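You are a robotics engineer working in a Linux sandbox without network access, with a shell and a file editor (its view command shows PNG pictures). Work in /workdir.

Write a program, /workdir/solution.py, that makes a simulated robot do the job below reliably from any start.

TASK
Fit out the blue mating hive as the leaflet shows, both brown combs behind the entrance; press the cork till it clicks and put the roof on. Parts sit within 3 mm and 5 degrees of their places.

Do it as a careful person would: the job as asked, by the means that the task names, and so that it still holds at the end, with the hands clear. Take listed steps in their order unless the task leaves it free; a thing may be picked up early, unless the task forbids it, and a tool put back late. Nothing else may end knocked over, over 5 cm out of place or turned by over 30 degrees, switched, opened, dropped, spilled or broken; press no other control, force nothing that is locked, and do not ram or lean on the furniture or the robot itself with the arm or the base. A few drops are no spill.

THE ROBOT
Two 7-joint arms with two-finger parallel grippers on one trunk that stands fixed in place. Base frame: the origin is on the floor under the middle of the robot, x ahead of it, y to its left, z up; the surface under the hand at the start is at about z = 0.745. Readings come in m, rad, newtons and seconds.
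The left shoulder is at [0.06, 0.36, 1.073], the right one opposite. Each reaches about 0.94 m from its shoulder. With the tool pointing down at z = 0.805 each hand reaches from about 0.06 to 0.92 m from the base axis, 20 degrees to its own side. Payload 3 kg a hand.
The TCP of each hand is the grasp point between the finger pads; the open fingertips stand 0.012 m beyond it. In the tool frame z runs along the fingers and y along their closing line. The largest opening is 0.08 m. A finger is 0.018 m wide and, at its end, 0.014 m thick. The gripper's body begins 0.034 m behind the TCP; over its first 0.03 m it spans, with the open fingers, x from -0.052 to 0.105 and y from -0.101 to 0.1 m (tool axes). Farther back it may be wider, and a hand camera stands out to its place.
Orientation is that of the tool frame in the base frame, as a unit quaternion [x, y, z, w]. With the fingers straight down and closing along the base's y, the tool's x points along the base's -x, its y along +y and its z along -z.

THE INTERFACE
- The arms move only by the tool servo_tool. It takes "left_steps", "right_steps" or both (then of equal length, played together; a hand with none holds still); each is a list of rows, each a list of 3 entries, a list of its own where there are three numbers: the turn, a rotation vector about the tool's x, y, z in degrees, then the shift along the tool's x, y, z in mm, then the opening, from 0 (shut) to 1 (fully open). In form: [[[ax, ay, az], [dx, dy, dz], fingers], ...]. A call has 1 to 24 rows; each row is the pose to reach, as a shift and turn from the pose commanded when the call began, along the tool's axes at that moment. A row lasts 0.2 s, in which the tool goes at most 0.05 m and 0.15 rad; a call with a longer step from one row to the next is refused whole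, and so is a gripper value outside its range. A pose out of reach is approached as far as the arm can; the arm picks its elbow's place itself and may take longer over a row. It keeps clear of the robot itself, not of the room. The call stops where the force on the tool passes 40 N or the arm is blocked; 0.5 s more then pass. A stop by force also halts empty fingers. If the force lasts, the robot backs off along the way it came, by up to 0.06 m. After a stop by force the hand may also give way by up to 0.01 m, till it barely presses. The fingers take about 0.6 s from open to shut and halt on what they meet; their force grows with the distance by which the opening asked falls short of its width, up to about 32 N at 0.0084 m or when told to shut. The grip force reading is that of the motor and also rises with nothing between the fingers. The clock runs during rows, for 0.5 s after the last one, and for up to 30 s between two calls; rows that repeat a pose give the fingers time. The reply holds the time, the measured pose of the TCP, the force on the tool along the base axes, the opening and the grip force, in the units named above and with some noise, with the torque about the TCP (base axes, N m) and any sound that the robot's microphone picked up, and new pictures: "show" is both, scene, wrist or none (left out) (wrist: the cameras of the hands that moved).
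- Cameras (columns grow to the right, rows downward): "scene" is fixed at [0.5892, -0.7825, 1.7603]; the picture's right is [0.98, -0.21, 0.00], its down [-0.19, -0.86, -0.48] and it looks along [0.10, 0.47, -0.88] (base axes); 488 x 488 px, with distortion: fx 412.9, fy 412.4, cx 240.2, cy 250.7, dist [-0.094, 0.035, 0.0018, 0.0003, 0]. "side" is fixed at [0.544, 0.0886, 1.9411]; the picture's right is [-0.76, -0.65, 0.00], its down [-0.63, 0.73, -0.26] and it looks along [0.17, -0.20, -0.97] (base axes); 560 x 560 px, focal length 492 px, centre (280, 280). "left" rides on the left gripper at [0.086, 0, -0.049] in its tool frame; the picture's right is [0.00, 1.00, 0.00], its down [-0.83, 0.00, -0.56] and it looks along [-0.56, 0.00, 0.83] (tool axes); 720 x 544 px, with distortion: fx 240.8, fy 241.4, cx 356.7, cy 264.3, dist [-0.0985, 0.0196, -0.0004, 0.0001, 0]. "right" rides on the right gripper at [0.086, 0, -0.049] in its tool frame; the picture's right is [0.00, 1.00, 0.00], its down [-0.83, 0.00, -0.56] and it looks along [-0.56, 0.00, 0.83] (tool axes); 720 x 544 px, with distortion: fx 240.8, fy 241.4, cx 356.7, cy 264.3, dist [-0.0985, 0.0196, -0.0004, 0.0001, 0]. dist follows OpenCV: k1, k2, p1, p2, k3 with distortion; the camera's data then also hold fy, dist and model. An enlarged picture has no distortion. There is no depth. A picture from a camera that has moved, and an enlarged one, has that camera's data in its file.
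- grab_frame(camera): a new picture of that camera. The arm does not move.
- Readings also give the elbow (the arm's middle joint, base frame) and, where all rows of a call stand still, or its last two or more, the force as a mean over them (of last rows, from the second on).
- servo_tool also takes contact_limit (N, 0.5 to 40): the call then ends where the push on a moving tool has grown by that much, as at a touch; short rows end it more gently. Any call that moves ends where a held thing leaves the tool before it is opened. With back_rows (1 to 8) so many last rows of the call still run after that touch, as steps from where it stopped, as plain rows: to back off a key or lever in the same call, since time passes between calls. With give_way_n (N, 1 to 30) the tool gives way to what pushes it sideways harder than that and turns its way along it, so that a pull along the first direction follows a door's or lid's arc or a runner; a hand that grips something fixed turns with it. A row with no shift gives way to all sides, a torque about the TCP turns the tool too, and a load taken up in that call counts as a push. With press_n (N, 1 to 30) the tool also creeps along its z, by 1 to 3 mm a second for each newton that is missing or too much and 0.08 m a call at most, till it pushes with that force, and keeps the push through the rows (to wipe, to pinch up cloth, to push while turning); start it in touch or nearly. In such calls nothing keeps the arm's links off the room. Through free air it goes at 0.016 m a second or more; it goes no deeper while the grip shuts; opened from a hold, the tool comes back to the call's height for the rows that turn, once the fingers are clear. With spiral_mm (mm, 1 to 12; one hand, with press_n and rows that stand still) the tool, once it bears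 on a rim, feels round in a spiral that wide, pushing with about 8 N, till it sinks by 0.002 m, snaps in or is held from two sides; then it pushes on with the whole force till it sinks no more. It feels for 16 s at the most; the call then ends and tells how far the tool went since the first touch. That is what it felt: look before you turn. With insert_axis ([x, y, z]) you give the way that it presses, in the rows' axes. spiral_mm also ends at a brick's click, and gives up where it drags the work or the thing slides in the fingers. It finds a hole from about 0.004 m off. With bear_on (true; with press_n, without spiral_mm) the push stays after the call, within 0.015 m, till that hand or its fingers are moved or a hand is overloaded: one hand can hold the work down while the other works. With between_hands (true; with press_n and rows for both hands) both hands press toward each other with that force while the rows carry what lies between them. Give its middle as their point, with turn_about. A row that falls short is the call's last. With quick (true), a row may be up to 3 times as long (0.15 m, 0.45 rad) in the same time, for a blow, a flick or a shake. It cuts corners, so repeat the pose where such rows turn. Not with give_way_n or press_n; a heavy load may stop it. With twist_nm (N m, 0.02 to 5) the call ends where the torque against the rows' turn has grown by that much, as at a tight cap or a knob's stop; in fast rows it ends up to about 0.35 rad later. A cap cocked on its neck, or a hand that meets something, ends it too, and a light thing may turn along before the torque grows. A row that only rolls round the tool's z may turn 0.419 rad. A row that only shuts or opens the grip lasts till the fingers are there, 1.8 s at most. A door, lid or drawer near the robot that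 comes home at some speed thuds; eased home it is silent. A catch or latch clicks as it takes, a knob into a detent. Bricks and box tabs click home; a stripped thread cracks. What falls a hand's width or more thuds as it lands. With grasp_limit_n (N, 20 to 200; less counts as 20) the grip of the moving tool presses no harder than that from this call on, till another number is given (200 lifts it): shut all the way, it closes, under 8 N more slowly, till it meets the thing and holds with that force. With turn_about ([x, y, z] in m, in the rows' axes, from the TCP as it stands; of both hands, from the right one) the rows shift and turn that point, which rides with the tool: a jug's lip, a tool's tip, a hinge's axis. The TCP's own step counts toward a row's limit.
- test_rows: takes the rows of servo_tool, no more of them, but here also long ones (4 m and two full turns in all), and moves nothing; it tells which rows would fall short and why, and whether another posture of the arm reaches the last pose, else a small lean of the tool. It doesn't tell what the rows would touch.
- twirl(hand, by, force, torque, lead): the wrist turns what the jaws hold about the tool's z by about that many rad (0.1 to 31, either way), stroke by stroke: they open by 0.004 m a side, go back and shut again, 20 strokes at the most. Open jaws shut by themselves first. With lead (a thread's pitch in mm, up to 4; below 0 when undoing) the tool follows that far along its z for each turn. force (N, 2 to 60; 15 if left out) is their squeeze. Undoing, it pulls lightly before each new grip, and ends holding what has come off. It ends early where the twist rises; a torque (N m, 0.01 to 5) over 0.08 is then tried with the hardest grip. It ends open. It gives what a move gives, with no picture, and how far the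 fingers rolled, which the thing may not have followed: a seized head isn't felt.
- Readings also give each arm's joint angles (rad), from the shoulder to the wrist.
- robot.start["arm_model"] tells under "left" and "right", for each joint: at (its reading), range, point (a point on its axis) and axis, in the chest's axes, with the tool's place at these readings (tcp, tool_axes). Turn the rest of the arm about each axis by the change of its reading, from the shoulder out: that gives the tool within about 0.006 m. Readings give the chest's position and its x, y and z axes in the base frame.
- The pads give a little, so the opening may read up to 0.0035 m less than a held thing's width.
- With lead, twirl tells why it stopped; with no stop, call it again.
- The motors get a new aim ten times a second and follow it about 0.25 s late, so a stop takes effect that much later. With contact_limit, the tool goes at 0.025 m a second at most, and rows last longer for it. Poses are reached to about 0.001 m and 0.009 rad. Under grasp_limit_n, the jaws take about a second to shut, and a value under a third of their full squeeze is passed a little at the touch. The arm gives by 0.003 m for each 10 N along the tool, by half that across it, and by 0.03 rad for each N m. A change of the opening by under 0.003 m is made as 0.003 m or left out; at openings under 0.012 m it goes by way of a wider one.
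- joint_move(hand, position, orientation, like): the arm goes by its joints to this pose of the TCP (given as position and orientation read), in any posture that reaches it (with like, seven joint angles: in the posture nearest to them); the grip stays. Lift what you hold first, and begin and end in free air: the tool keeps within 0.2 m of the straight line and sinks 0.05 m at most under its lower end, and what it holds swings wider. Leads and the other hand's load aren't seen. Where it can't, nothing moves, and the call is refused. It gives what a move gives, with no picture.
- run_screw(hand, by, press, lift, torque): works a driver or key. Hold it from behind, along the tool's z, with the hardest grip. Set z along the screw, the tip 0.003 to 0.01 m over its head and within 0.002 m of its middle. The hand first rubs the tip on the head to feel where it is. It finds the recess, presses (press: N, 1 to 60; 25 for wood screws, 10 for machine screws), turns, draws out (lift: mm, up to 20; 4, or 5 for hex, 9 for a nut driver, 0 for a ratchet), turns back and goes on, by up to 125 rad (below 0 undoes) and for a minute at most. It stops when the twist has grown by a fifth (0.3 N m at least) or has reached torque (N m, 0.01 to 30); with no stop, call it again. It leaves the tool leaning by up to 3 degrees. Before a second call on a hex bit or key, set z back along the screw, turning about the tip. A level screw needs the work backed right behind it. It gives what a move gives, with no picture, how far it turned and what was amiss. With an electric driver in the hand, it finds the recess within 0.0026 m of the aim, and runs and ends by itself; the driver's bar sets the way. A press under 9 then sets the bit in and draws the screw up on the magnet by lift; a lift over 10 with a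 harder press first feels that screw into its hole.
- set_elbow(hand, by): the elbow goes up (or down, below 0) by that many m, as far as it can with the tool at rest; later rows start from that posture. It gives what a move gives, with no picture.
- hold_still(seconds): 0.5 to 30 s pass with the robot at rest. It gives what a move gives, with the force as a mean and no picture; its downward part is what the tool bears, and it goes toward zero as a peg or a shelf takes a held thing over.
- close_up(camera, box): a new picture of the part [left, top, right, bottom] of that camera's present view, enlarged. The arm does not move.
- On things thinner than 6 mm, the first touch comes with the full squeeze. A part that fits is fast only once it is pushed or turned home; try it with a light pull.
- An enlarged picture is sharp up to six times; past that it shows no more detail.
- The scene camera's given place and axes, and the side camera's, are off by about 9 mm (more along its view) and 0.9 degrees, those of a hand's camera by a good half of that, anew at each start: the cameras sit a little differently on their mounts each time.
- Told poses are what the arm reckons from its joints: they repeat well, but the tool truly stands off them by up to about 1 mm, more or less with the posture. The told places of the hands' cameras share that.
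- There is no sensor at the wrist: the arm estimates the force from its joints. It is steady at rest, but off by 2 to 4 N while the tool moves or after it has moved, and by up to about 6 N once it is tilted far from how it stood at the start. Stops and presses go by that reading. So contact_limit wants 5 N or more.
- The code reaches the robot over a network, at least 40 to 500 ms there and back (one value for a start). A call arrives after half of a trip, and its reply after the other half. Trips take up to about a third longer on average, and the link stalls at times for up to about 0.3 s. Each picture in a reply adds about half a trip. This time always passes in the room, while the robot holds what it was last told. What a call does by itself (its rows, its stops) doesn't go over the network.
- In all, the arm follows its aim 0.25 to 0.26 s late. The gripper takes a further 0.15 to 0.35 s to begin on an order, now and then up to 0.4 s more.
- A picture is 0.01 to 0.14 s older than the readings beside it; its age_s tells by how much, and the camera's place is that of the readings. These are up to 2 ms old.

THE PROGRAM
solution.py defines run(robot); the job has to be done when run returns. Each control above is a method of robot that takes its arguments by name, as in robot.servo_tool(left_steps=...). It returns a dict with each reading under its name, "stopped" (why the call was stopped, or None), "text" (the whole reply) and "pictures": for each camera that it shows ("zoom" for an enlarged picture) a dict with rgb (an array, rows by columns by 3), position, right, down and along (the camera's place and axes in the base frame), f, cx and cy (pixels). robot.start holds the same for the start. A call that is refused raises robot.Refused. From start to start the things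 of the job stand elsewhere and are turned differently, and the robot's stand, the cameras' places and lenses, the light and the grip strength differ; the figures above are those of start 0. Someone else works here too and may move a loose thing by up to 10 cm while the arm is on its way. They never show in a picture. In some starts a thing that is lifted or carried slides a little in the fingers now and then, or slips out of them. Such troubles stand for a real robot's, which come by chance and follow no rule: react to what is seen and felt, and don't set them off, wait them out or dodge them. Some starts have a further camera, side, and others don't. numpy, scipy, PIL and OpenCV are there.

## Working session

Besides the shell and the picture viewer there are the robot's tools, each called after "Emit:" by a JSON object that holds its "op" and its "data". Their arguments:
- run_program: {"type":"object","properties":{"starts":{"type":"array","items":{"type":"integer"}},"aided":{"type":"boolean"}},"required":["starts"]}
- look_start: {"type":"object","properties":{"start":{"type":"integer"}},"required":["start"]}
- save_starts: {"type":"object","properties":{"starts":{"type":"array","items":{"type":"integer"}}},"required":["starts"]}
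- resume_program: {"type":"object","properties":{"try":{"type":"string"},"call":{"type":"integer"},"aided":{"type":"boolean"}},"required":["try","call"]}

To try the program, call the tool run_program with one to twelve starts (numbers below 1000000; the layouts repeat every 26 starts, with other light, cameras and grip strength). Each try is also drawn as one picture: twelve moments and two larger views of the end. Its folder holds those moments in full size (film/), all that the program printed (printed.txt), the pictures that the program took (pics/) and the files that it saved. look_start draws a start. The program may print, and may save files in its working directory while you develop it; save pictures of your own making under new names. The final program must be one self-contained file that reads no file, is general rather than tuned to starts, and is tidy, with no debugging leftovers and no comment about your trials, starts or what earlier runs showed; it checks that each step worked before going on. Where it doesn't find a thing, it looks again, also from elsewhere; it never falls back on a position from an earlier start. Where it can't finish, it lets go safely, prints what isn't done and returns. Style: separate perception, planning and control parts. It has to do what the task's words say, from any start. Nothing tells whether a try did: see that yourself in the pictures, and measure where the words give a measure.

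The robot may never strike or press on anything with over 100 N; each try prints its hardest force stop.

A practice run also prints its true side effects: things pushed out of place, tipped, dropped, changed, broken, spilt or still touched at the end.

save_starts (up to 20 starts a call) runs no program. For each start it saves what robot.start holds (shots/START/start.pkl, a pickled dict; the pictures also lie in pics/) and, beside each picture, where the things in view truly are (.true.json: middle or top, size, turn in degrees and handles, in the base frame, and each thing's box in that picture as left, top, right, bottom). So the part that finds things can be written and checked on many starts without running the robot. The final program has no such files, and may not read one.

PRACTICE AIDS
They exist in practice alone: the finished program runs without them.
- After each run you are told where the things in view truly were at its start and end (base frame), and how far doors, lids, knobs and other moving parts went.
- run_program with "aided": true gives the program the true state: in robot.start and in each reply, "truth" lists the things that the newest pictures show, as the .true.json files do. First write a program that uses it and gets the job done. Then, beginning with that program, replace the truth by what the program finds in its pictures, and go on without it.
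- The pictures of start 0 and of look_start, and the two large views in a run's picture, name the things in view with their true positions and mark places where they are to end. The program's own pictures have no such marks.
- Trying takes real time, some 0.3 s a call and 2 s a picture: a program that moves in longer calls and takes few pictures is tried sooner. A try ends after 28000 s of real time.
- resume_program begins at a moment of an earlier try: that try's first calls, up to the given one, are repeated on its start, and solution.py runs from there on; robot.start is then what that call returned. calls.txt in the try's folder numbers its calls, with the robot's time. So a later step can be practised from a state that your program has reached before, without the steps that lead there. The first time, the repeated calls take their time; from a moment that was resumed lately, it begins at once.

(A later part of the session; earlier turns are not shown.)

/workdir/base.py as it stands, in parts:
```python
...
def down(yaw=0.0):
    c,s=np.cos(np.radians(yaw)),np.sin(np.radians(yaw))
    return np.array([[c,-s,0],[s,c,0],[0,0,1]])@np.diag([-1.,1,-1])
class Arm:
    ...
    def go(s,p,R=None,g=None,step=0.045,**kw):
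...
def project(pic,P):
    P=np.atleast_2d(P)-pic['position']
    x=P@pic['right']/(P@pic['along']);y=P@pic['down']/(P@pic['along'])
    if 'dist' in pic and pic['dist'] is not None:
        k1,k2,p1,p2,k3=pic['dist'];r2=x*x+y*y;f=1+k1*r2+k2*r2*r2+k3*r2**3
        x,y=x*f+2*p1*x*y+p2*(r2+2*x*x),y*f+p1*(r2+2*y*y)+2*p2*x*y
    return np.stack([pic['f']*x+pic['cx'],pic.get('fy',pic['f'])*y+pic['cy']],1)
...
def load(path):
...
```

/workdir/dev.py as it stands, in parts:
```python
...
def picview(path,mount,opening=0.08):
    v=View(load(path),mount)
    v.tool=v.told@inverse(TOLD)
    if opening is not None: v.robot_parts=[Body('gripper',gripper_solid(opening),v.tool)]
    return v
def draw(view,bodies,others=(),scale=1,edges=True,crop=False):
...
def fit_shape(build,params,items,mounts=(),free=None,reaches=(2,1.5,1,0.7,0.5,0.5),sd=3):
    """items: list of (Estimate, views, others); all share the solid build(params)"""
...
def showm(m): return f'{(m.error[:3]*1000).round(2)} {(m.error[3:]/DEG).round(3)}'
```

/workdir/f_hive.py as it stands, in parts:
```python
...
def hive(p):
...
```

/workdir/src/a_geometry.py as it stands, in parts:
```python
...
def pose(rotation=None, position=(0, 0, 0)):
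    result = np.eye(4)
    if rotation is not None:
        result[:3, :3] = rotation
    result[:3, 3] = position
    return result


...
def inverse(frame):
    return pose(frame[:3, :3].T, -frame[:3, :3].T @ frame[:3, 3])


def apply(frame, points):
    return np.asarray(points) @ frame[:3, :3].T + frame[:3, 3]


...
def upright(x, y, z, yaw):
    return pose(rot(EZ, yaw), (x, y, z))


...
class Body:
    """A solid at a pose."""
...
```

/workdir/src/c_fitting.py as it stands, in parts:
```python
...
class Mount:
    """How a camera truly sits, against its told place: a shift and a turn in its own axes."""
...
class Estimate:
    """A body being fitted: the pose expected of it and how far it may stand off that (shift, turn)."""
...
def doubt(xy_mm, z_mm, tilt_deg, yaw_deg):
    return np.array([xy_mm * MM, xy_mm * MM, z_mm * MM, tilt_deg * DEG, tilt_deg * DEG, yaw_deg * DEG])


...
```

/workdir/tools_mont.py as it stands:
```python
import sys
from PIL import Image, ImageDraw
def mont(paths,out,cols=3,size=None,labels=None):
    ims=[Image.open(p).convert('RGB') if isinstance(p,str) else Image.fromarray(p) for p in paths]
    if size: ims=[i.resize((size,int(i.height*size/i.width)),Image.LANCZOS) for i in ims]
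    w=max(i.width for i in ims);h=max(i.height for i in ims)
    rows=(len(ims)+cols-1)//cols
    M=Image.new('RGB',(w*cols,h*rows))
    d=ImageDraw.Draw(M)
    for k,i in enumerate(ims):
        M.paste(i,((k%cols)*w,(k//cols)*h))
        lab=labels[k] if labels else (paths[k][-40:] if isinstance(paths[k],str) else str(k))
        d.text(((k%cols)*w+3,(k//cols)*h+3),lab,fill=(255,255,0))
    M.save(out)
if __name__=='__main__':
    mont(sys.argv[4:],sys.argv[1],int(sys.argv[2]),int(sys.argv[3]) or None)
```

View /workdir/v/m.png

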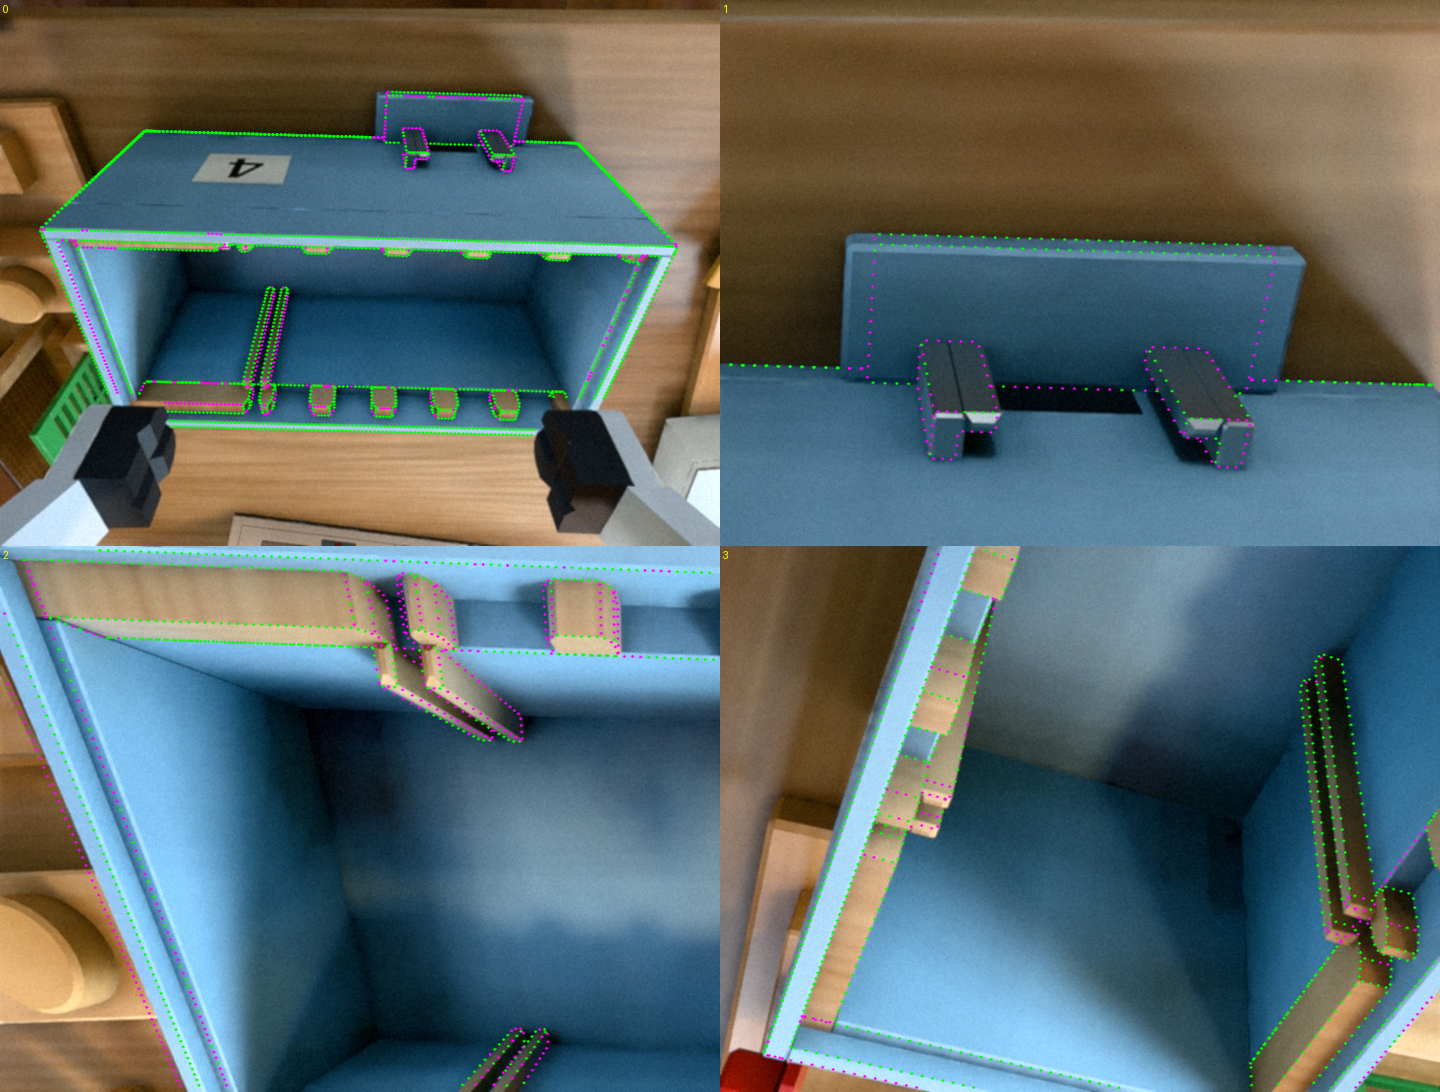

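```bash
cd /workdir; cat > f2.py <<'EOF'
from f_hive import *
H.update(lw=40,ledge=81.5,endz=94.7,sz=94.6,sz1=90.5,gx=52,gy=42,gz=83,floor=8,ez=38,ei=21,eo=25.5)
P='runs/004_start12/pics/'
G=[(4,5,6,7),(9,11),(13,15,16,17),(20,21,22,23),(25,27,28,29)]
ms=[Mount(5*MM,0.6*DEG) for g in G];V=[]
for m,g in zip(ms,G):
    m.error=np.load('v/m12r.npy');V+=[picview(P+f'{n:03d}_zoom.png',m) for n in g]
e=Estimate(Body('hive',hive(H),upright(.7095,-.1553,.745,-91.4*DEG)),doubt(.001,0.001,0.001,.001))
fit([e],V,mounts=ms,reaches_mm=(2,1,1))
H=fit_shape(hive,H,[(e,V,[])],ms,free=[k for k in H if k!='L'])
for m in ms:print(showm(m))
for v in V:print(v.told[:3,3]*1000,end=' ')
fit([e],V,reaches_mm=(.6,));print(e.support)
mont([draw(V[i],[e.body]) for i in(3,5,15,17)],'v/m.png',2)
EOF
python3 f2.py
```

```text
W=59.51(0.03), floor=8.74(0.26), ex=-46.92(0.06), lw=40.03(0.09), ly=85.05(0.06), lz0=1.47(0.30), lz=7.45(0.18), wi=47.90(0.02), wr=54.91(0.02), ledge=81.41(0.05), li=111.50(0.03), lr=114.36(0.03), endz=94.46(0.06), sz1=90.34(0.10), sz=94.46(0.04), s0=-78.94(0.03), pitch=31.99(0.01), sw=6.28(0.02), tp=2.02(0.03), gx=51.98(0.05), gs=2.72(0.03), go=6.30(0.04), gy=41.93(0.04), gz=85.25(0.08), ei=20.98(0.15), eo=25.82(0.08), el=14.93(0.11), ey=68.05(0.08), eyi=64.70(0.10), ez=39.10(0.19)
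[ 1.47 -2.44 -4.59] [ 0.596 -0.296 -0.607]
[ 1.77 -2.08 -5.03] [ 0.64  -0.358 -0.567]
[ 1.36 -2.5  -4.71] [ 0.712 -0.194 -0.517]
[ 1.83 -2.34 -4.4 ] [ 0.789 -0.282 -0.475]
[ 1.82 -2.37 -4.4 ] [ 0.789 -0.28  -0.479]
[ 557.2 -154.3  988.8] [ 557.1 -154.5  988.9] [ 557.2 -154.5  988.9] [ 557.1 -154.5  988.8] [ 697.2 -154.8  989.4] [ 697.2 -154.8  989.3] [649.4 -24.1 988.5] [649.4 -24.1 988.4] [649.4 -24.1 988.4] [649.4 -24.1 988.4] [768.5 -83.5 989. ] [768.5 -83.5 989. ] [768.5 -83.5 989. ] [768.5 -83.5 989. ] [768.5 -83.5 989. ] [768.5 -83.5 989. ] [768.5 -83.5 989. ] [768.5 -83.5 989. ] 0.85668766
```

View /workdir/v/m.png

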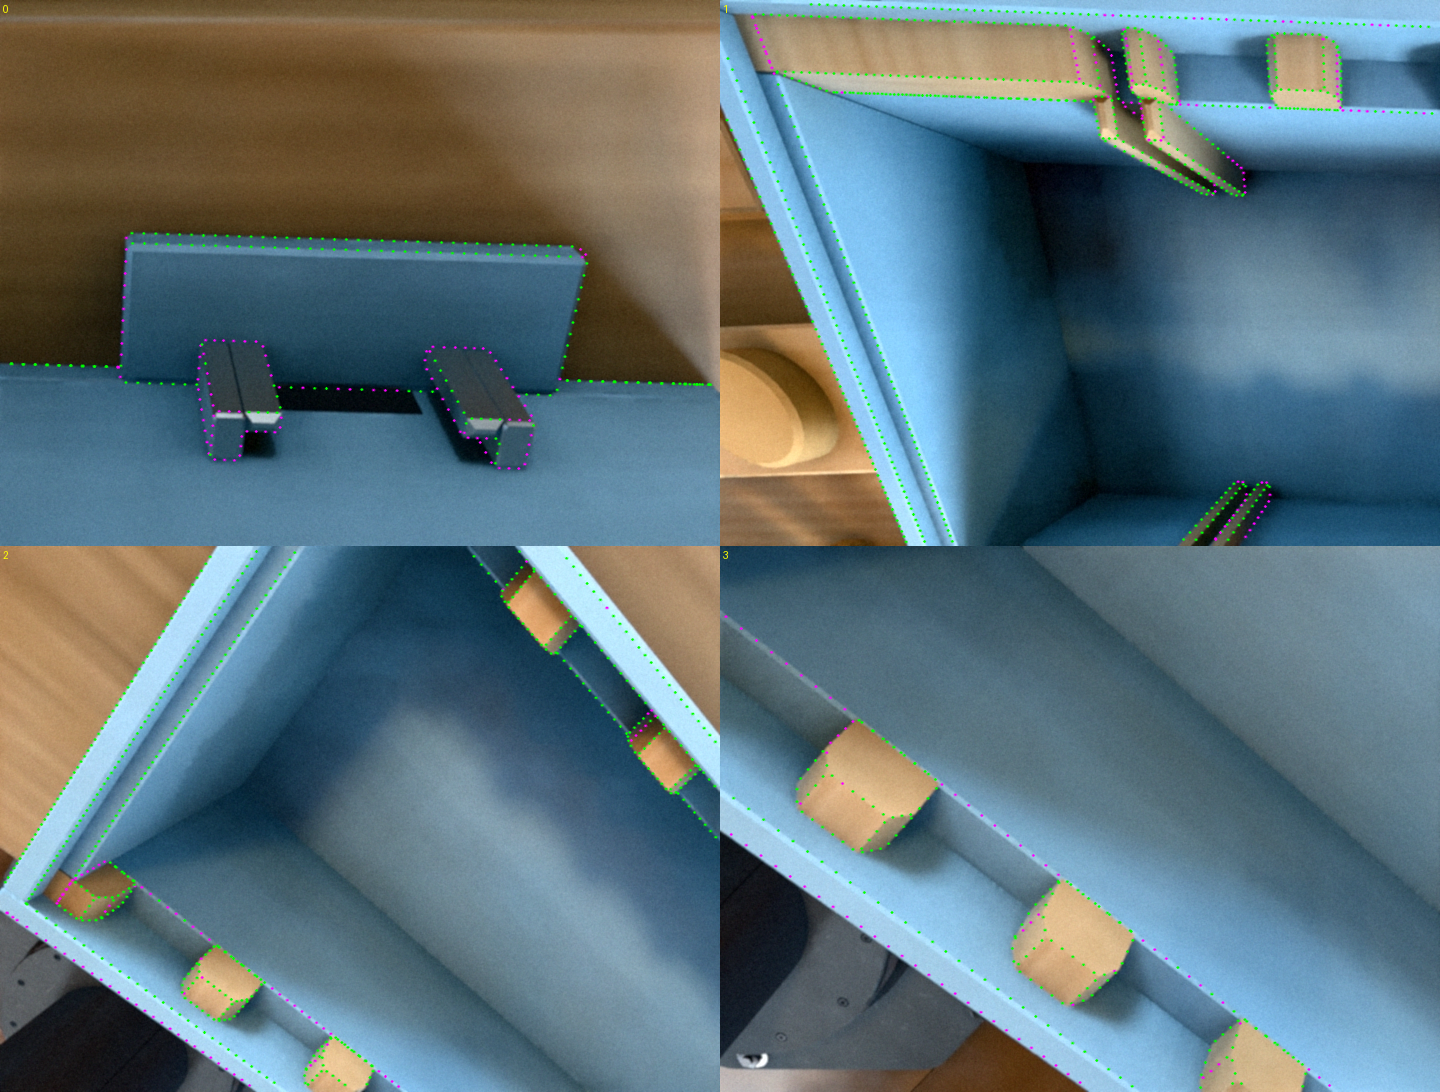

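```bash
cd /workdir; P=runs/004_start12/pics; python3 tools_mont.py v/m.png 3 600 $P/03{1,2,5}_*.png $P/04{2,8}_*.png $P/06{2,3,4}_*.png $P/07{1,2,3,8}_*.png
```

```text
(no output)
```

View /workdir/v/m.png

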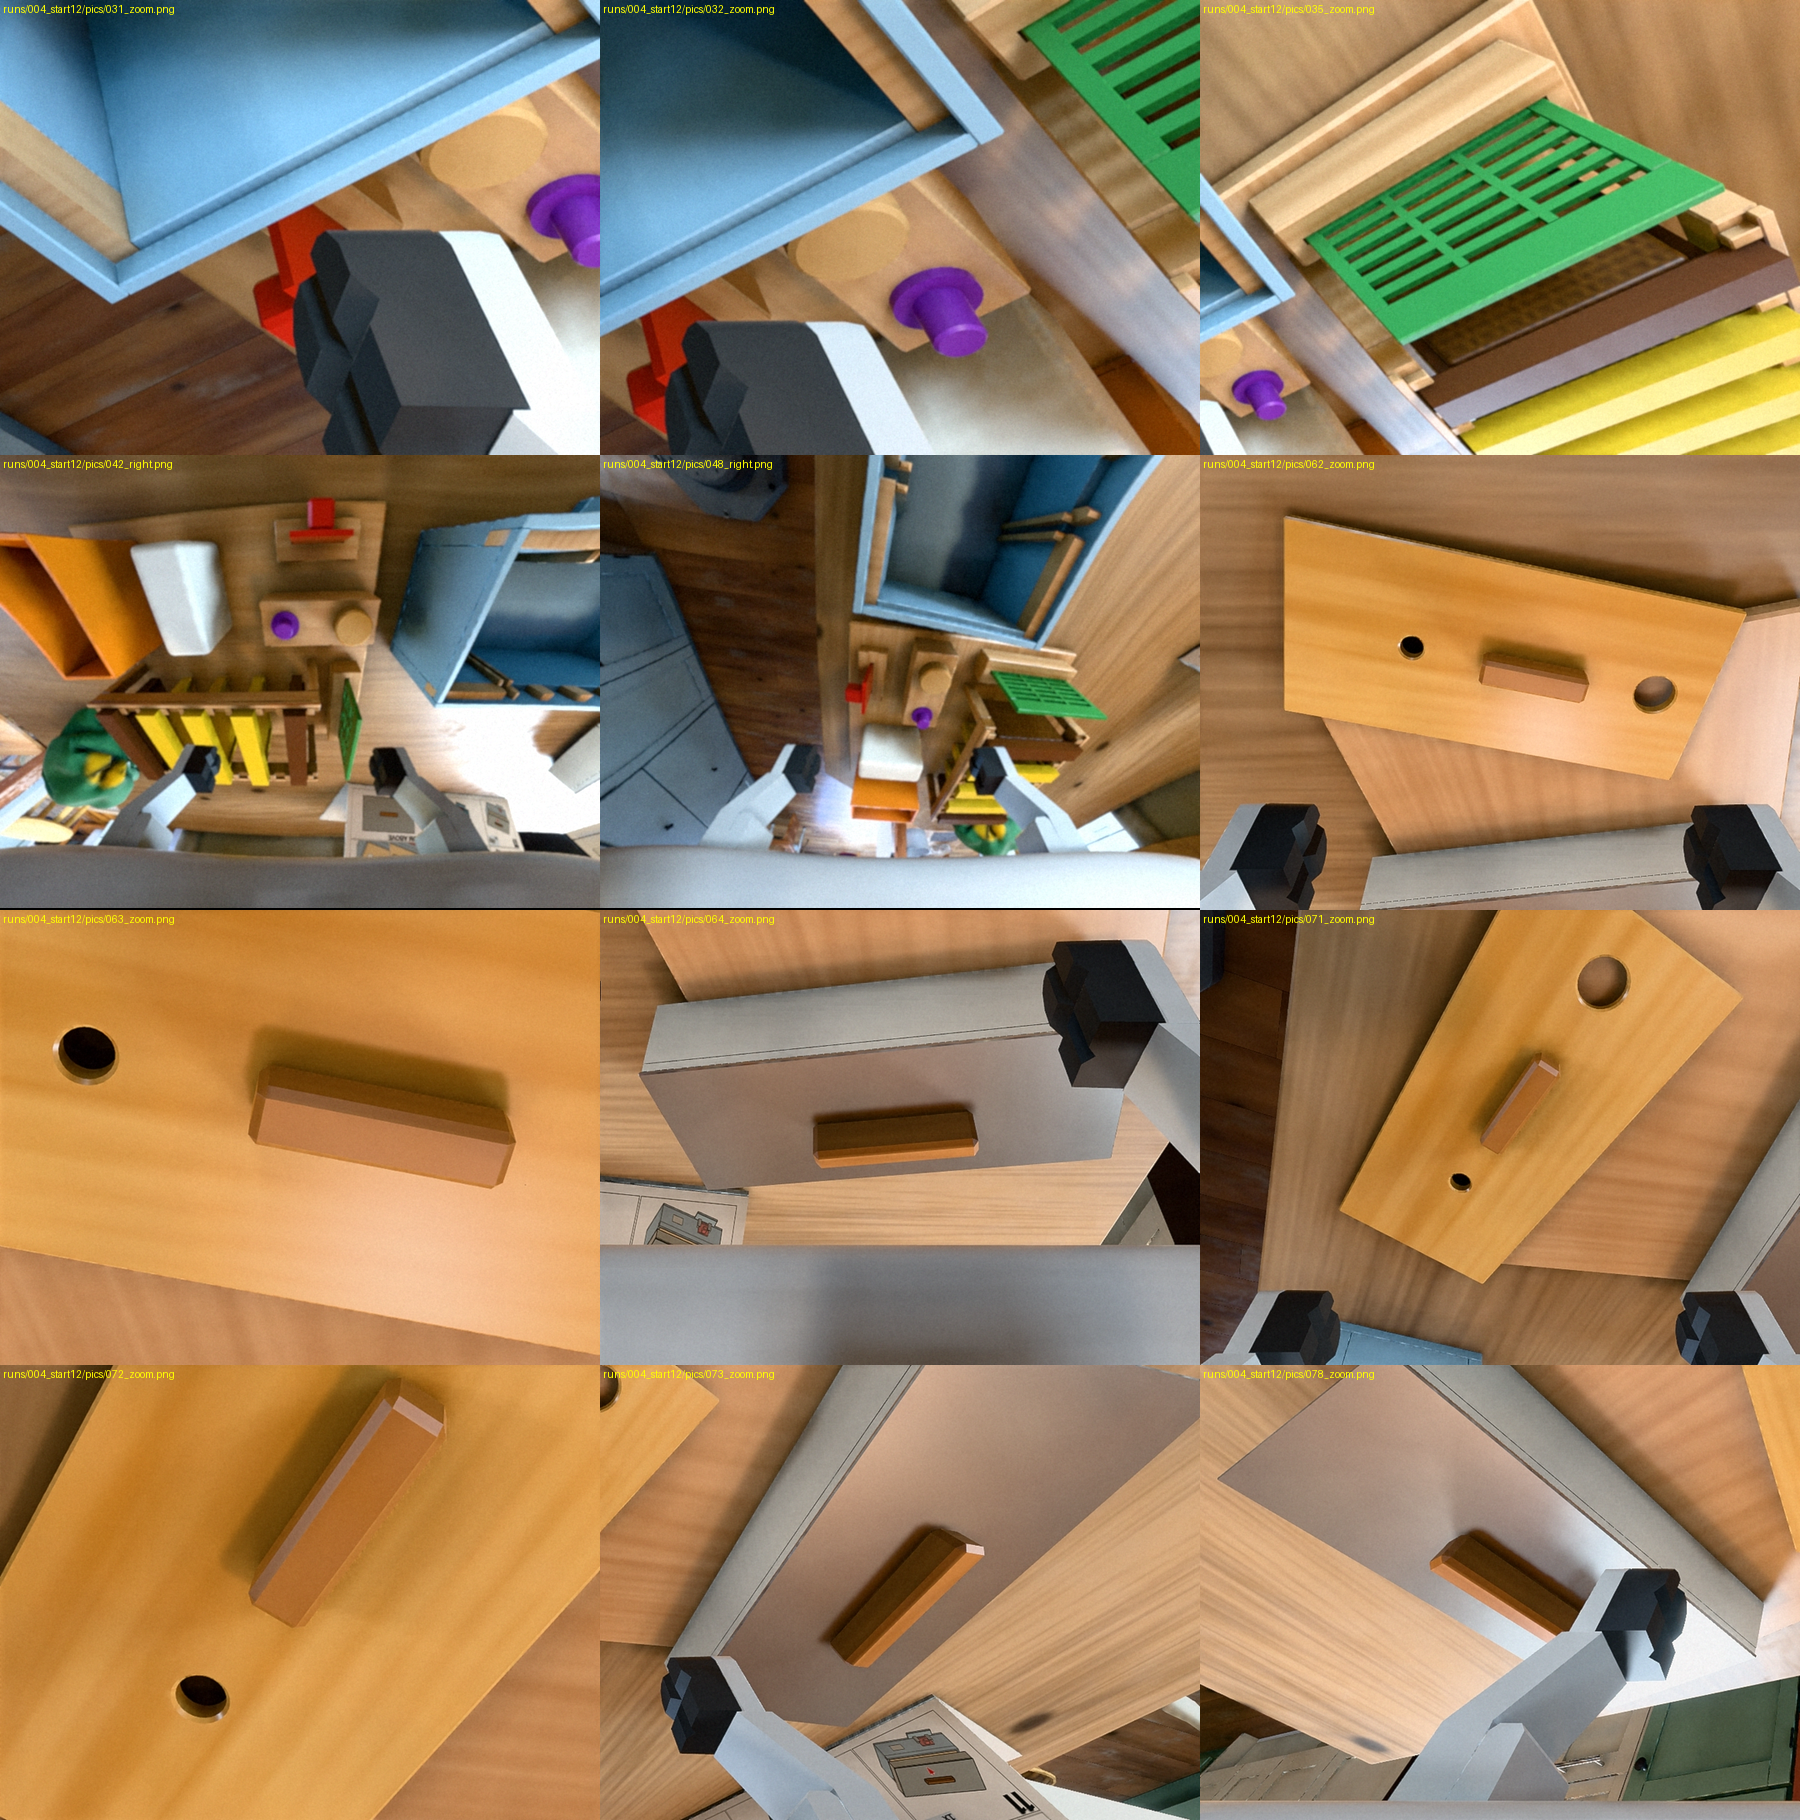

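```bash
cd /workdir; (cat base.py; cat <<'EOF'
import pickle
CAM=np.array([0.086,0,-0.049])
def zoom(robot,cam,pic,P,size):
    u,v=project(pic,P)[0]
    half=max(60,size/2*240.8/((np.array(P)-pic['position'])@pic['along']))
    b=[max(0,int(u-half)),max(0,int(v-half*0.756)),min(720,int(u+half)),min(544,int(v+half*0.756))]
    return robot.close_up(camera=cam,box=b)['pictures']['zoom']
def brief(r,h): return (r['time_s'],r[h+'_position'],r[h+'_ft_force'],r[h+'_width'],r[h+'_finger_force'],r['stopped'],[l for l in r['text'].split('\n') if ':' not in l[:22] or 'sound' in l])
def run(robot):
    L=Arm(robot,'left');R=Arm(robot,'right');log=[]
    H=np.array([0.71,-0.155,0.81])
    for yaw,c in((0,(0.56,-0.12,1.0)),(-60,(0.66,-0.03,0.99))):
        r=L.go(np.array(c)-down(yaw)@CAM,down(yaw),show='wrist');log.append(('hiveL',None,zoom(robot,'left',r['pictures']['left'],H,0.33)))
    pic=L.go([0.6,-0.02,1.06],down(-90)@Rot.from_euler('y',-45,degrees=True).as_matrix(),show='wrist')['pictures']['left']
    R.go([0.6,-0.4,1.0])
    for name,p,yaw,w,size in(('gate',[0.646,-0.367,0.801],2,0.016,0.1),('holder',[0.722,-0.392,0.809],2,0.012,0.1),('cork',[0.72,-0.337,0.808],2,0.028,0.1),
            ('excluder',[0.83,-0.328,0.842],2,0.004,0.18),('brown',[0.832,-0.381,0.847],2,0.018,0.18),('yellow',[0.833,-0.424,0.847],2,0.018,0.18)):
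        p=np.array(p);g=(w+0.012)/0.08
        R.go(p+[0,0,0.12],down(yaw),g);r=R.go(p,contact_limit=10);print(name,brief(r,'right'))
        r=R.go(p,g=0,grasp_limit_n=200);print(' shut',brief(r,'right'))
        r=R.go(p+[0,0,0.13]);print(' up',brief(r,'right'))
        T=np.array([0.6,-0.2,1.03])
        log.append((name+'_own',{k:v for k,v in r.items() if k.startswith('right')},robot.close_up(camera='right',box=[200,150,520,450])['pictures']['zoom']))
        for y in(0,90,40):
            r=R.go(T,down(y));log.append((name,{k:v for k,v in r.items() if k.startswith('right')},zoom(robot,'left',pic,T-[0,0,size/4],size)))
        R.go(p+[0,0,0.13],down(yaw));R.go(p+[0,0,0.08]);r=R.go(p+[0,0,0.001],contact_limit=8);print(' back',brief(r,'right'))
        R.go(R.p,g=g);R.go(p+[0,0,0.12])
    pickle.dump(log,open('log.pkl','wb'))
    L.go([0.6,0.3,1.1],down(0))
    c=np.array([0.7095,-0.1553,0.845]);e=np.array([-0.0575,0.001,0])
    R.go(c+e+[0,0,0.1],down(88.5),0.5);r=R.go(c+e+[0,0,-0.002],contact_limit=10);r=R.go(R.p,g=0);print('hive',brief(r,'right'))
    r=R.go(R.p+[0,0,0.01]);r=robot.hold_still(seconds=0.6);print(brief(r,'right'),r['right_wrist_torque'])
    r=R.go(R.p+[0,0,0.03]);r=robot.hold_still(seconds=0.6);print(brief(r,'right'),r['right_wrist_torque'])
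    robot.close_up(camera='scene',box=[150,150,350,350])
    r=R.go(R.p+[0.0,0.06,0],down(20),step=0.01);print(brief(r,'right'))
    r=R.go([R.p[0],R.p[1],0.843],contact_limit=8);print(brief(r,'right'))
    R.go(R.p,g=0.5);R.go(R.p+[0,0,0.15],show='scene')
EOF
) > solution.py
```

```text
(no output)
```

Emit:
{"op": "run_program", "data": {"starts": [12], "aided": true}}

```text
start 12: the program ran to its end; ended at 241 s after 115 calls; force stops 2, the hardest at 52 N; side effects: none; picture: runs/006_start12/film.png
truly, at the start (base frame, m): mating hive body middle [0.698, -0.155, 0.795], turned -91.0 degrees; yellow foundation frame middle [0.833, -0.424, 0.804], turned -88.0 degrees; brown comb frame middle [0.838, -0.553, 0.804], turned -88.0 degrees; brown comb frame middle [0.832, -0.381, 0.804], turned -88.0 degrees; yellow foundation frame middle [0.835, -0.467, 0.804], turned -88.0 degrees; yellow foundation frame middle [0.837, -0.51, 0.804], turned -88.0 degrees; queen excluder middle [0.83, -0.328, 0.799], turned -88.0 degrees; hive feeder middle [0.701, -0.548, 0.799], turned -88.0 degrees; bee fondant middle [0.698, -0.468, 0.79], turned -88.0 degrees; entrance gate middle [0.649, -0.367, 0.782], turned -88.0 degrees; inner cover middle [0.709, 0.182, 0.767], turned 79.0 degrees; queen cell holder middle [0.722, -0.392, 0.784], turned -88.0 degrees; hive roof middle [0.925, 0.226, 0.788], turned 100.0 degrees; feed hole cork middle [0.72, -0.337, 0.794], turned -88.0 degrees
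truly, at the end (base frame, m): mating hive body middle [0.679, -0.079, 0.795], turned -90.0 degrees; yellow foundation frame middle [0.834, -0.424, 0.804], turned -88.0 degrees; brown comb frame middle [0.838, -0.553, 0.804], turned -88.0 degrees; brown comb frame middle [0.831, -0.381, 0.804], turned -88.0 degrees; yellow foundation frame middle [0.835, -0.467, 0.804], turned -88.0 degrees; yellow foundation frame middle [0.837, -0.51, 0.804], turned -88.0 degrees; queen excluder middle [0.83, -0.328, 0.799], turned -88.0 degrees; hive feeder middle [0.701, -0.548, 0.799], turned -88.0 degrees; bee fondant middle [0.698, -0.469, 0.79], turned -88.0 degrees; entrance gate middle [0.649, -0.368, 0.782], turned -88.0 degrees; inner cover middle [0.709, 0.182, 0.767], turned 79.0 degrees; queen cell holder middle [0.722, -0.392, 0.784], turned -87.0 degrees; hive roof middle [0.925, 0.226, 0.788], turned 100.0 degrees; feed hole cork middle [0.72, -0.337, 0.794], turned -88.0 degrees; hive roof board middle [0.849, 0.238, 0.751], turned -77.0 degrees; frame board middle [0.769, -0.446, 0.79], turned -88.0 degrees
of: [2.269, -3.84]"])
 shut (154.2, [0.8324, -0.3807, 0.8472], [0.8, -0.3, 1.8], 0.0174, 26.4, None, ["right joints allow a turn about the tool's z of: [2.269, -3.84]"])
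 up (155.8, [0.8325, -0.3814, 0.9763], [0.4, 0.0, -0.8], 0.0174, 26.0, None, ["right joints allow a turn about the tool's z of: [2.269, -3.84]"])
 back (175.1, [0.8319, -0.3814, 0.8474], [0.1, -0.1, -1.1], 0.0172, 25.9, None, ["right joints allow a turn about the tool's z of: [2.269, -3.84]"])
yellow (186.9, [0.8327, -0.4244, 0.8469], [1.3, 0.2, 0.1], 0.0301, 0.0, None, ["right joints allow a turn about the tool's z of: [2.269, -3.84]"])
 shut (188.3, [0.8336, -0.4235, 0.8467], [0.9, -0.5, 0.3], 0.0174, 25.8, None, ["right joints allow a turn about the tool's z of: [2.269, -3.84]"])
 up (189.8, [0.8324, -0.4244, 0.9772], [0.9, -0.4, -0.5], 0.0172, 26.2, None, ["right joints allow a turn about the tool's z of: [2.269, -3.665]"])
 back (209.2, [0.8333, -0.4244, 0.8486], [-0.1, 0.0, -0.1], 0.0172, 25.9, None, ["right joints allow a turn about the tool's z of: [2.269, -3.84]"])
stopped stopped in row 3 (right hand): the force on the tool changed by as much as was asked; the commanded pose now lies on the row's line, as far along as the tool got
hive (225.7, [0.6513, -0.1533, 0.8571], [0.3, 0.3, 1.5], 0.0, 19.3, None, ["right joints allow a turn about the tool's z of: [3.84, -2.967]"])
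(228.6, [0.6515, -0.1535, 0.8673], [1.4, -0.5, 0.0], 0.0, 18.6, None, []) [0.05, 0.04, 0.37]
(231.3, [0.6518, -0.1533, 0.8969], [0.0, -0.3, 0.8], 0.0, 19.1, None, []) [0.01, -0.02, 0.41]
(234.8, [0.6522, -0.0939, 0.8961], [1.0, -1.4, 2.0], 0.0, 19.6, None, ["right joints allow a turn about the tool's z of: [2.443, -4.189]"])
stopped stopped in row 2 (right hand): the force on the tool changed by as much as was asked; the commanded pose now lies on the row's line, as far along as the tool got
(238.1, [0.6529, -0.0929, 0.8509], [0.4, -0.6, 0.6], 0.0, 19.4, "stopped in row 2 (right hand): the force on the tool changed by as much as was asked; the commanded pose now lies on the row's line, as far along as the tool got", ["right joints allow a turn about the tool's z of: [2.443, -4.363]", "stopped in row 2 (right hand): the force on the tool changed by as much as was asked; the commanded pose now lies on the row's line, as far along as the tool got"])
stopped stopped in row 1 (right hand): the force on the tool passed its limit at 40 N (the readings are from after the stop); the commanded pose is now the measured one
```

```bash
cd /workdir; cut -c1-150 runs/006_start12/printed.txt | head -14; python3 - <<'EOF'
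from dev import *
log=pickle.load(open('runs/006_start12/log.pkl','rb'))
ims=[z['rgb'] for n,r,z in log[2:]]
mont([ims[i] for i in(0,1,2,4,5,6,8,9,10,12,14,16,17,18,22)],'v/m.png',4,480)
for n,r,z in log:
    if n.endswith('own'):
        T=pose(Rotation.from_quat(r['right_orientation']).as_matrix(),r['right_position']);print(apply(inverse(T),z['position'])*1000,T[:3,:3].T@z['along'],T[:3,:3].T@z['right'])
EOF
```

```text
stopped stopped in row 3 (right hand): the force on the tool changed by as much as was asked; the commanded pose now lies on the row's line, as far al
gate (21.7, [0.6467, -0.3662, 0.8208], [0.5, 0.1, 3.9], 0.0277, 0.1, "stopped in row 3 (right hand): the force on the tool changed by as much as was a
stopped stopped in row 1 (right hand): the force on the tool passed its limit at 52 N (the readings are from after the stop); the commanded pose is no
 shut (23.6, [0.6511, -0.3659, 0.8207], [0.5, 0.2, 4.1], 0.0073, 0.2, 'stopped in row 1 (right hand): the force on the tool passed its limit at 52 N (
 up (25.2, [0.645, -0.3667, 0.9293], [0.0, -0.4, -0.6], 0.0, 19.4, None, ["right joints allow a turn about the tool's z of: [2.094, -4.189]"])
stopped stopped in row 2 (right hand): the force on the tool changed by as much as was asked; the commanded pose now lies on the row's line, as far al
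 back (43.4, [0.6466, -0.3677, 0.8208], [0.8, 0.2, 0.8], 0.0, 19.8, "stopped in row 2 (right hand): the force on the tool changed by as much as was as
holder (54.2, [0.7227, -0.3925, 0.8098], [0.8, 1.0, 0.5], 0.024, 0.0, None, ["right joints allow a turn about the tool's z of: [2.618, -4.189]"])
 shut (55.9, [0.7219, -0.3919, 0.809], [0.7, 0.9, 0.7], 0.013, 25.8, None, ["right joints allow a turn about the tool's z of: [2.618, -4.189]"])
 up (57.5, [0.7221, -0.3927, 0.9384], [2.0, -0.5, 0.4], 0.013, 26.2, None, ["right joints allow a turn about the tool's z of: [2.094, -4.014]"])
 back (76.4, [0.7217, -0.3917, 0.8098], [0.9, 0.5, 0.6], 0.013, 26.3, None, ["right joints allow a turn about the tool's z of: [2.618, -4.189]"])
cork (87.3, [0.7208, -0.336, 0.8104], [0.4, 0.5, 4.6], 0.0398, 0.1, None, ["right joints allow a turn about the tool's z of: [2.618, -4.189]"])
 shut (89.0, [0.7207, -0.3366, 0.8101], [0.8, 0.7, 8.2], 0.0288, 26.6, None, ["right joints allow a turn about the tool's z of: [2.618, -4.189]"])
 up (90.6, [0.719, -0.3379, 0.9334], [0.8, 0.6, 0.1], 0.0288, 26.3, None, ["right joints allow a turn about the tool's z of: [2.094, -4.189]"])
[ 85.849   0.165 -48.945] [-0.561  0.     0.828] [-0.001  1.    -0.001]
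[ 86.632   0.616 -48.827] [-0.563 -0.001  0.826] [-0.002  1.    -0.   ]
[ 86.342   0.306 -48.527] [-0.562 -0.001  0.827] [-0.001  1.     0.   ]
[ 86.043   0.118 -47.631] [-0.562 -0.001  0.827] [-0.002  1.    -0.   ]
[ 86.744   0.074 -49.403] [-0.561 -0.001  0.828] [-0.002  1.     0.   ]
[  1.892 274.2    -2.254] [-0.013 -0.983  0.186] [-1.     0.012 -0.003]
[-274.205    1.433   -3.095] [ 0.982 -0.007  0.188] [-0.005 -1.    -0.007]
[-176.187  210.354   -4.319] [ 0.629 -0.753  0.192] [-0.767 -0.642 -0.005]
[ 86.53    0.166 -48.479] [-0.563 -0.     0.826] [-0.001  1.    -0.001]
```

View /workdir/v/m.png

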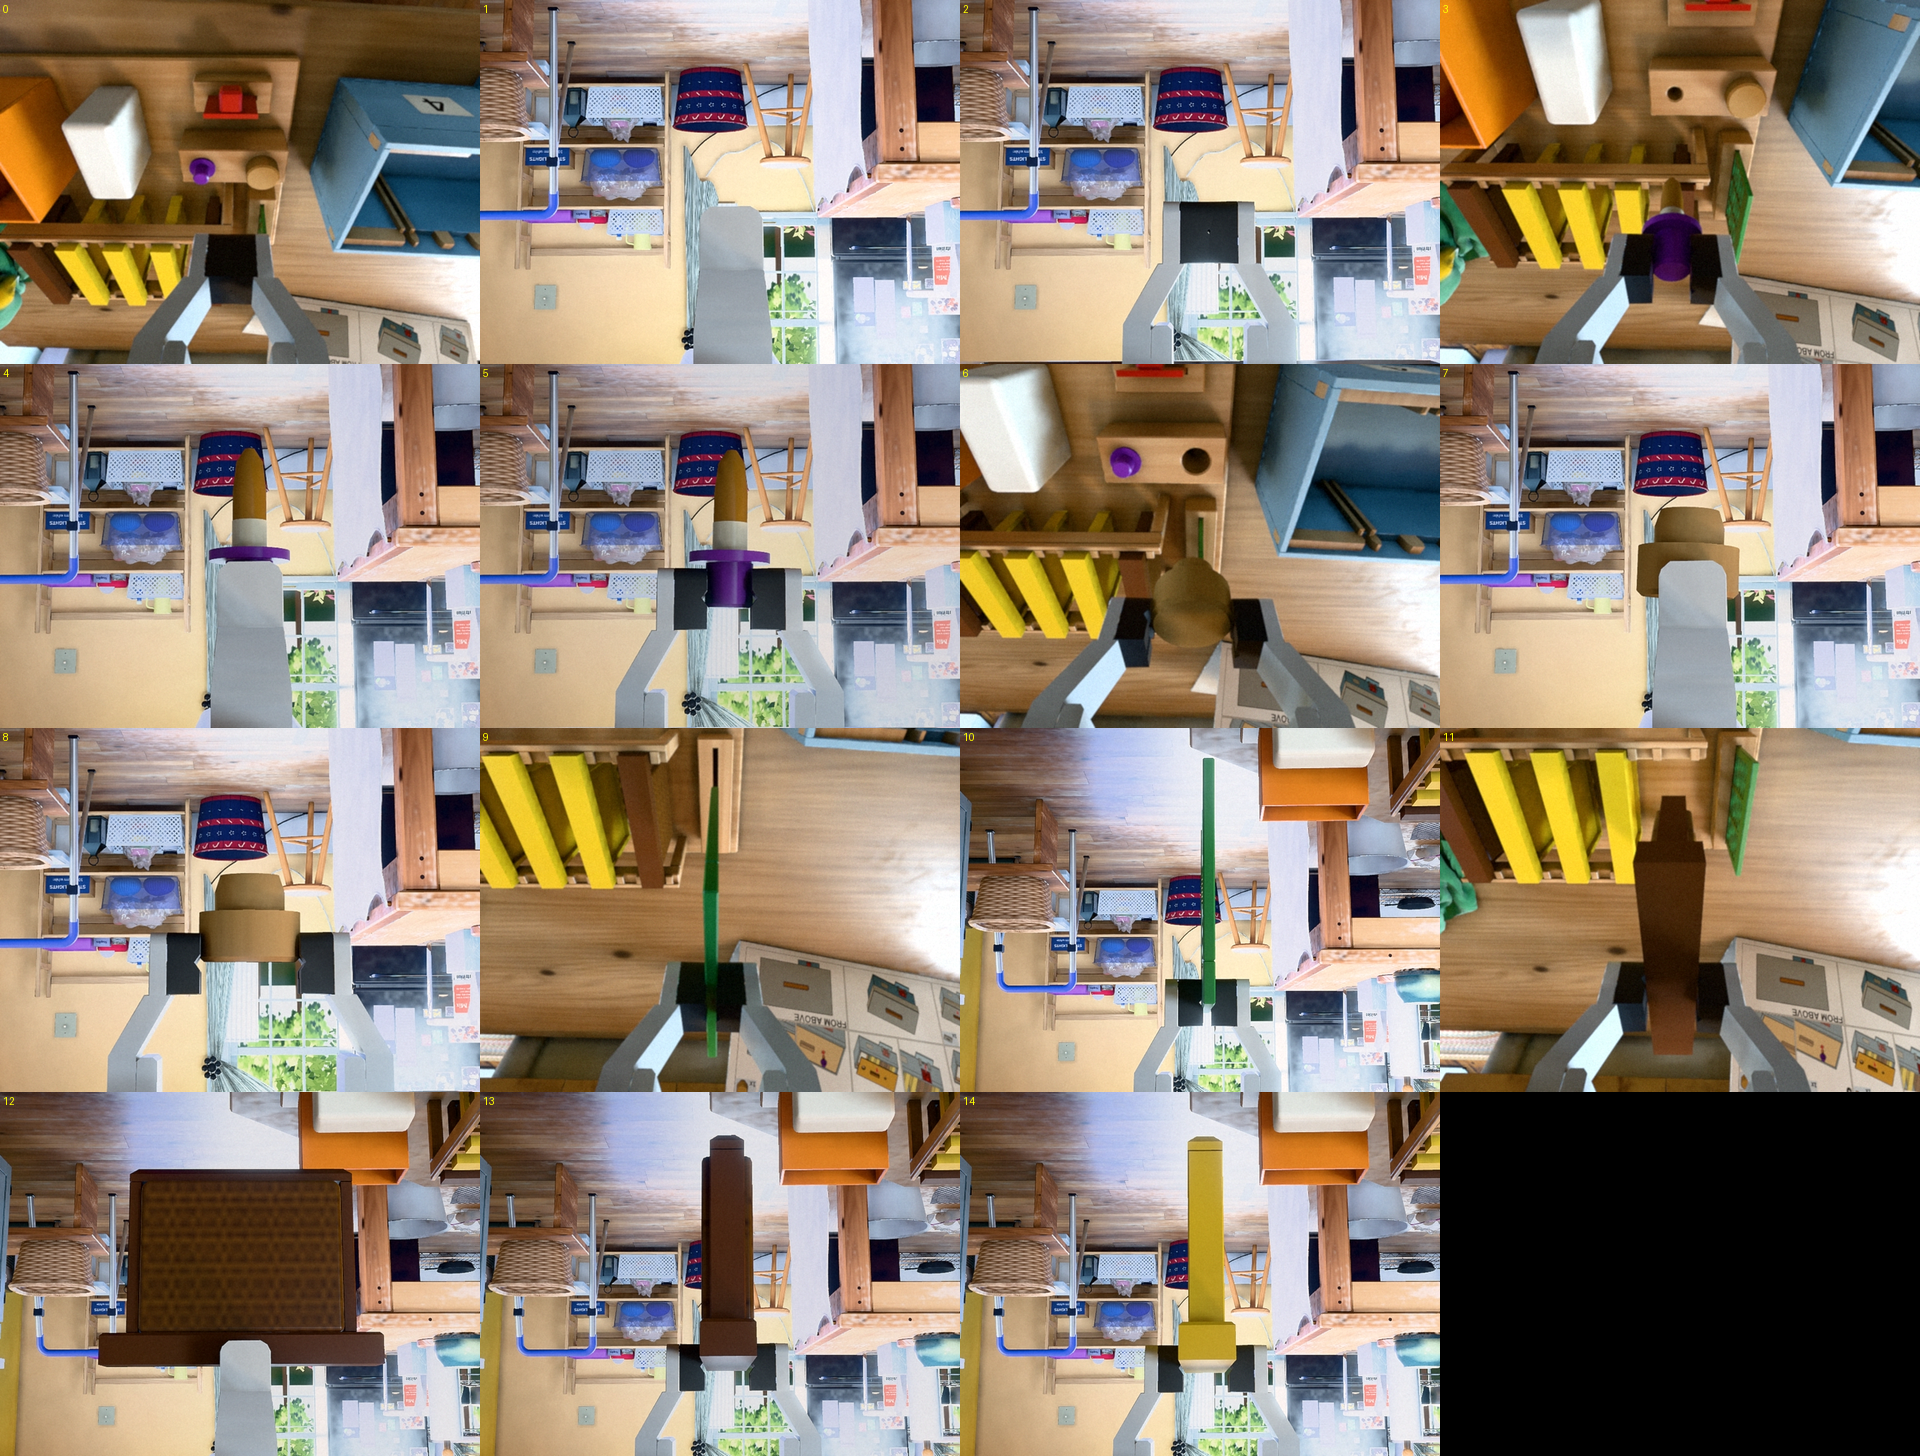

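```bash
cd /workdir; ls runs/006_start12/film runs/006_start12/pics | tail -22 | tr '\n' ' '; tail -16 runs/006_start12/calls.txt; python3 tools_mont.py v/m.png 4 400 $(ls runs/006_start12/film/* | tail -6) $(ls runs/006_start12/pics/*.png | tail -2)
```

```text
084_zoom.json 084_zoom.png 096_zoom.json 096_zoom.png 098_zoom.json 098_zoom.png 101_zoom.json 101_zoom.png 103_zoom.json 103_zoom.png 115_zoom.json 115_zoom.png 117_zoom.json 117_zoom.png 120_zoom.json 120_zoom.png 122_zoom.json 122_zoom.png 138_zoom.json 138_zoom.png 143_scene.json 143_scene.png 100 209.2 s servo_tool
101 210.6 s servo_tool
102 212.2 s servo_tool
103 215.8 s servo_tool
104 219.0 s servo_tool
105 224.1 s servo_tool
106 225.7 s servo_tool
107 227.0 s servo_tool
108 228.6 s hold_still
109 229.7 s servo_tool
110 231.3 s hold_still
111 231.8 s close_up
112 234.8 s servo_tool
113 238.1 s servo_tool
114 239.2 s servo_tool
115 241.0 s servo_tool
```

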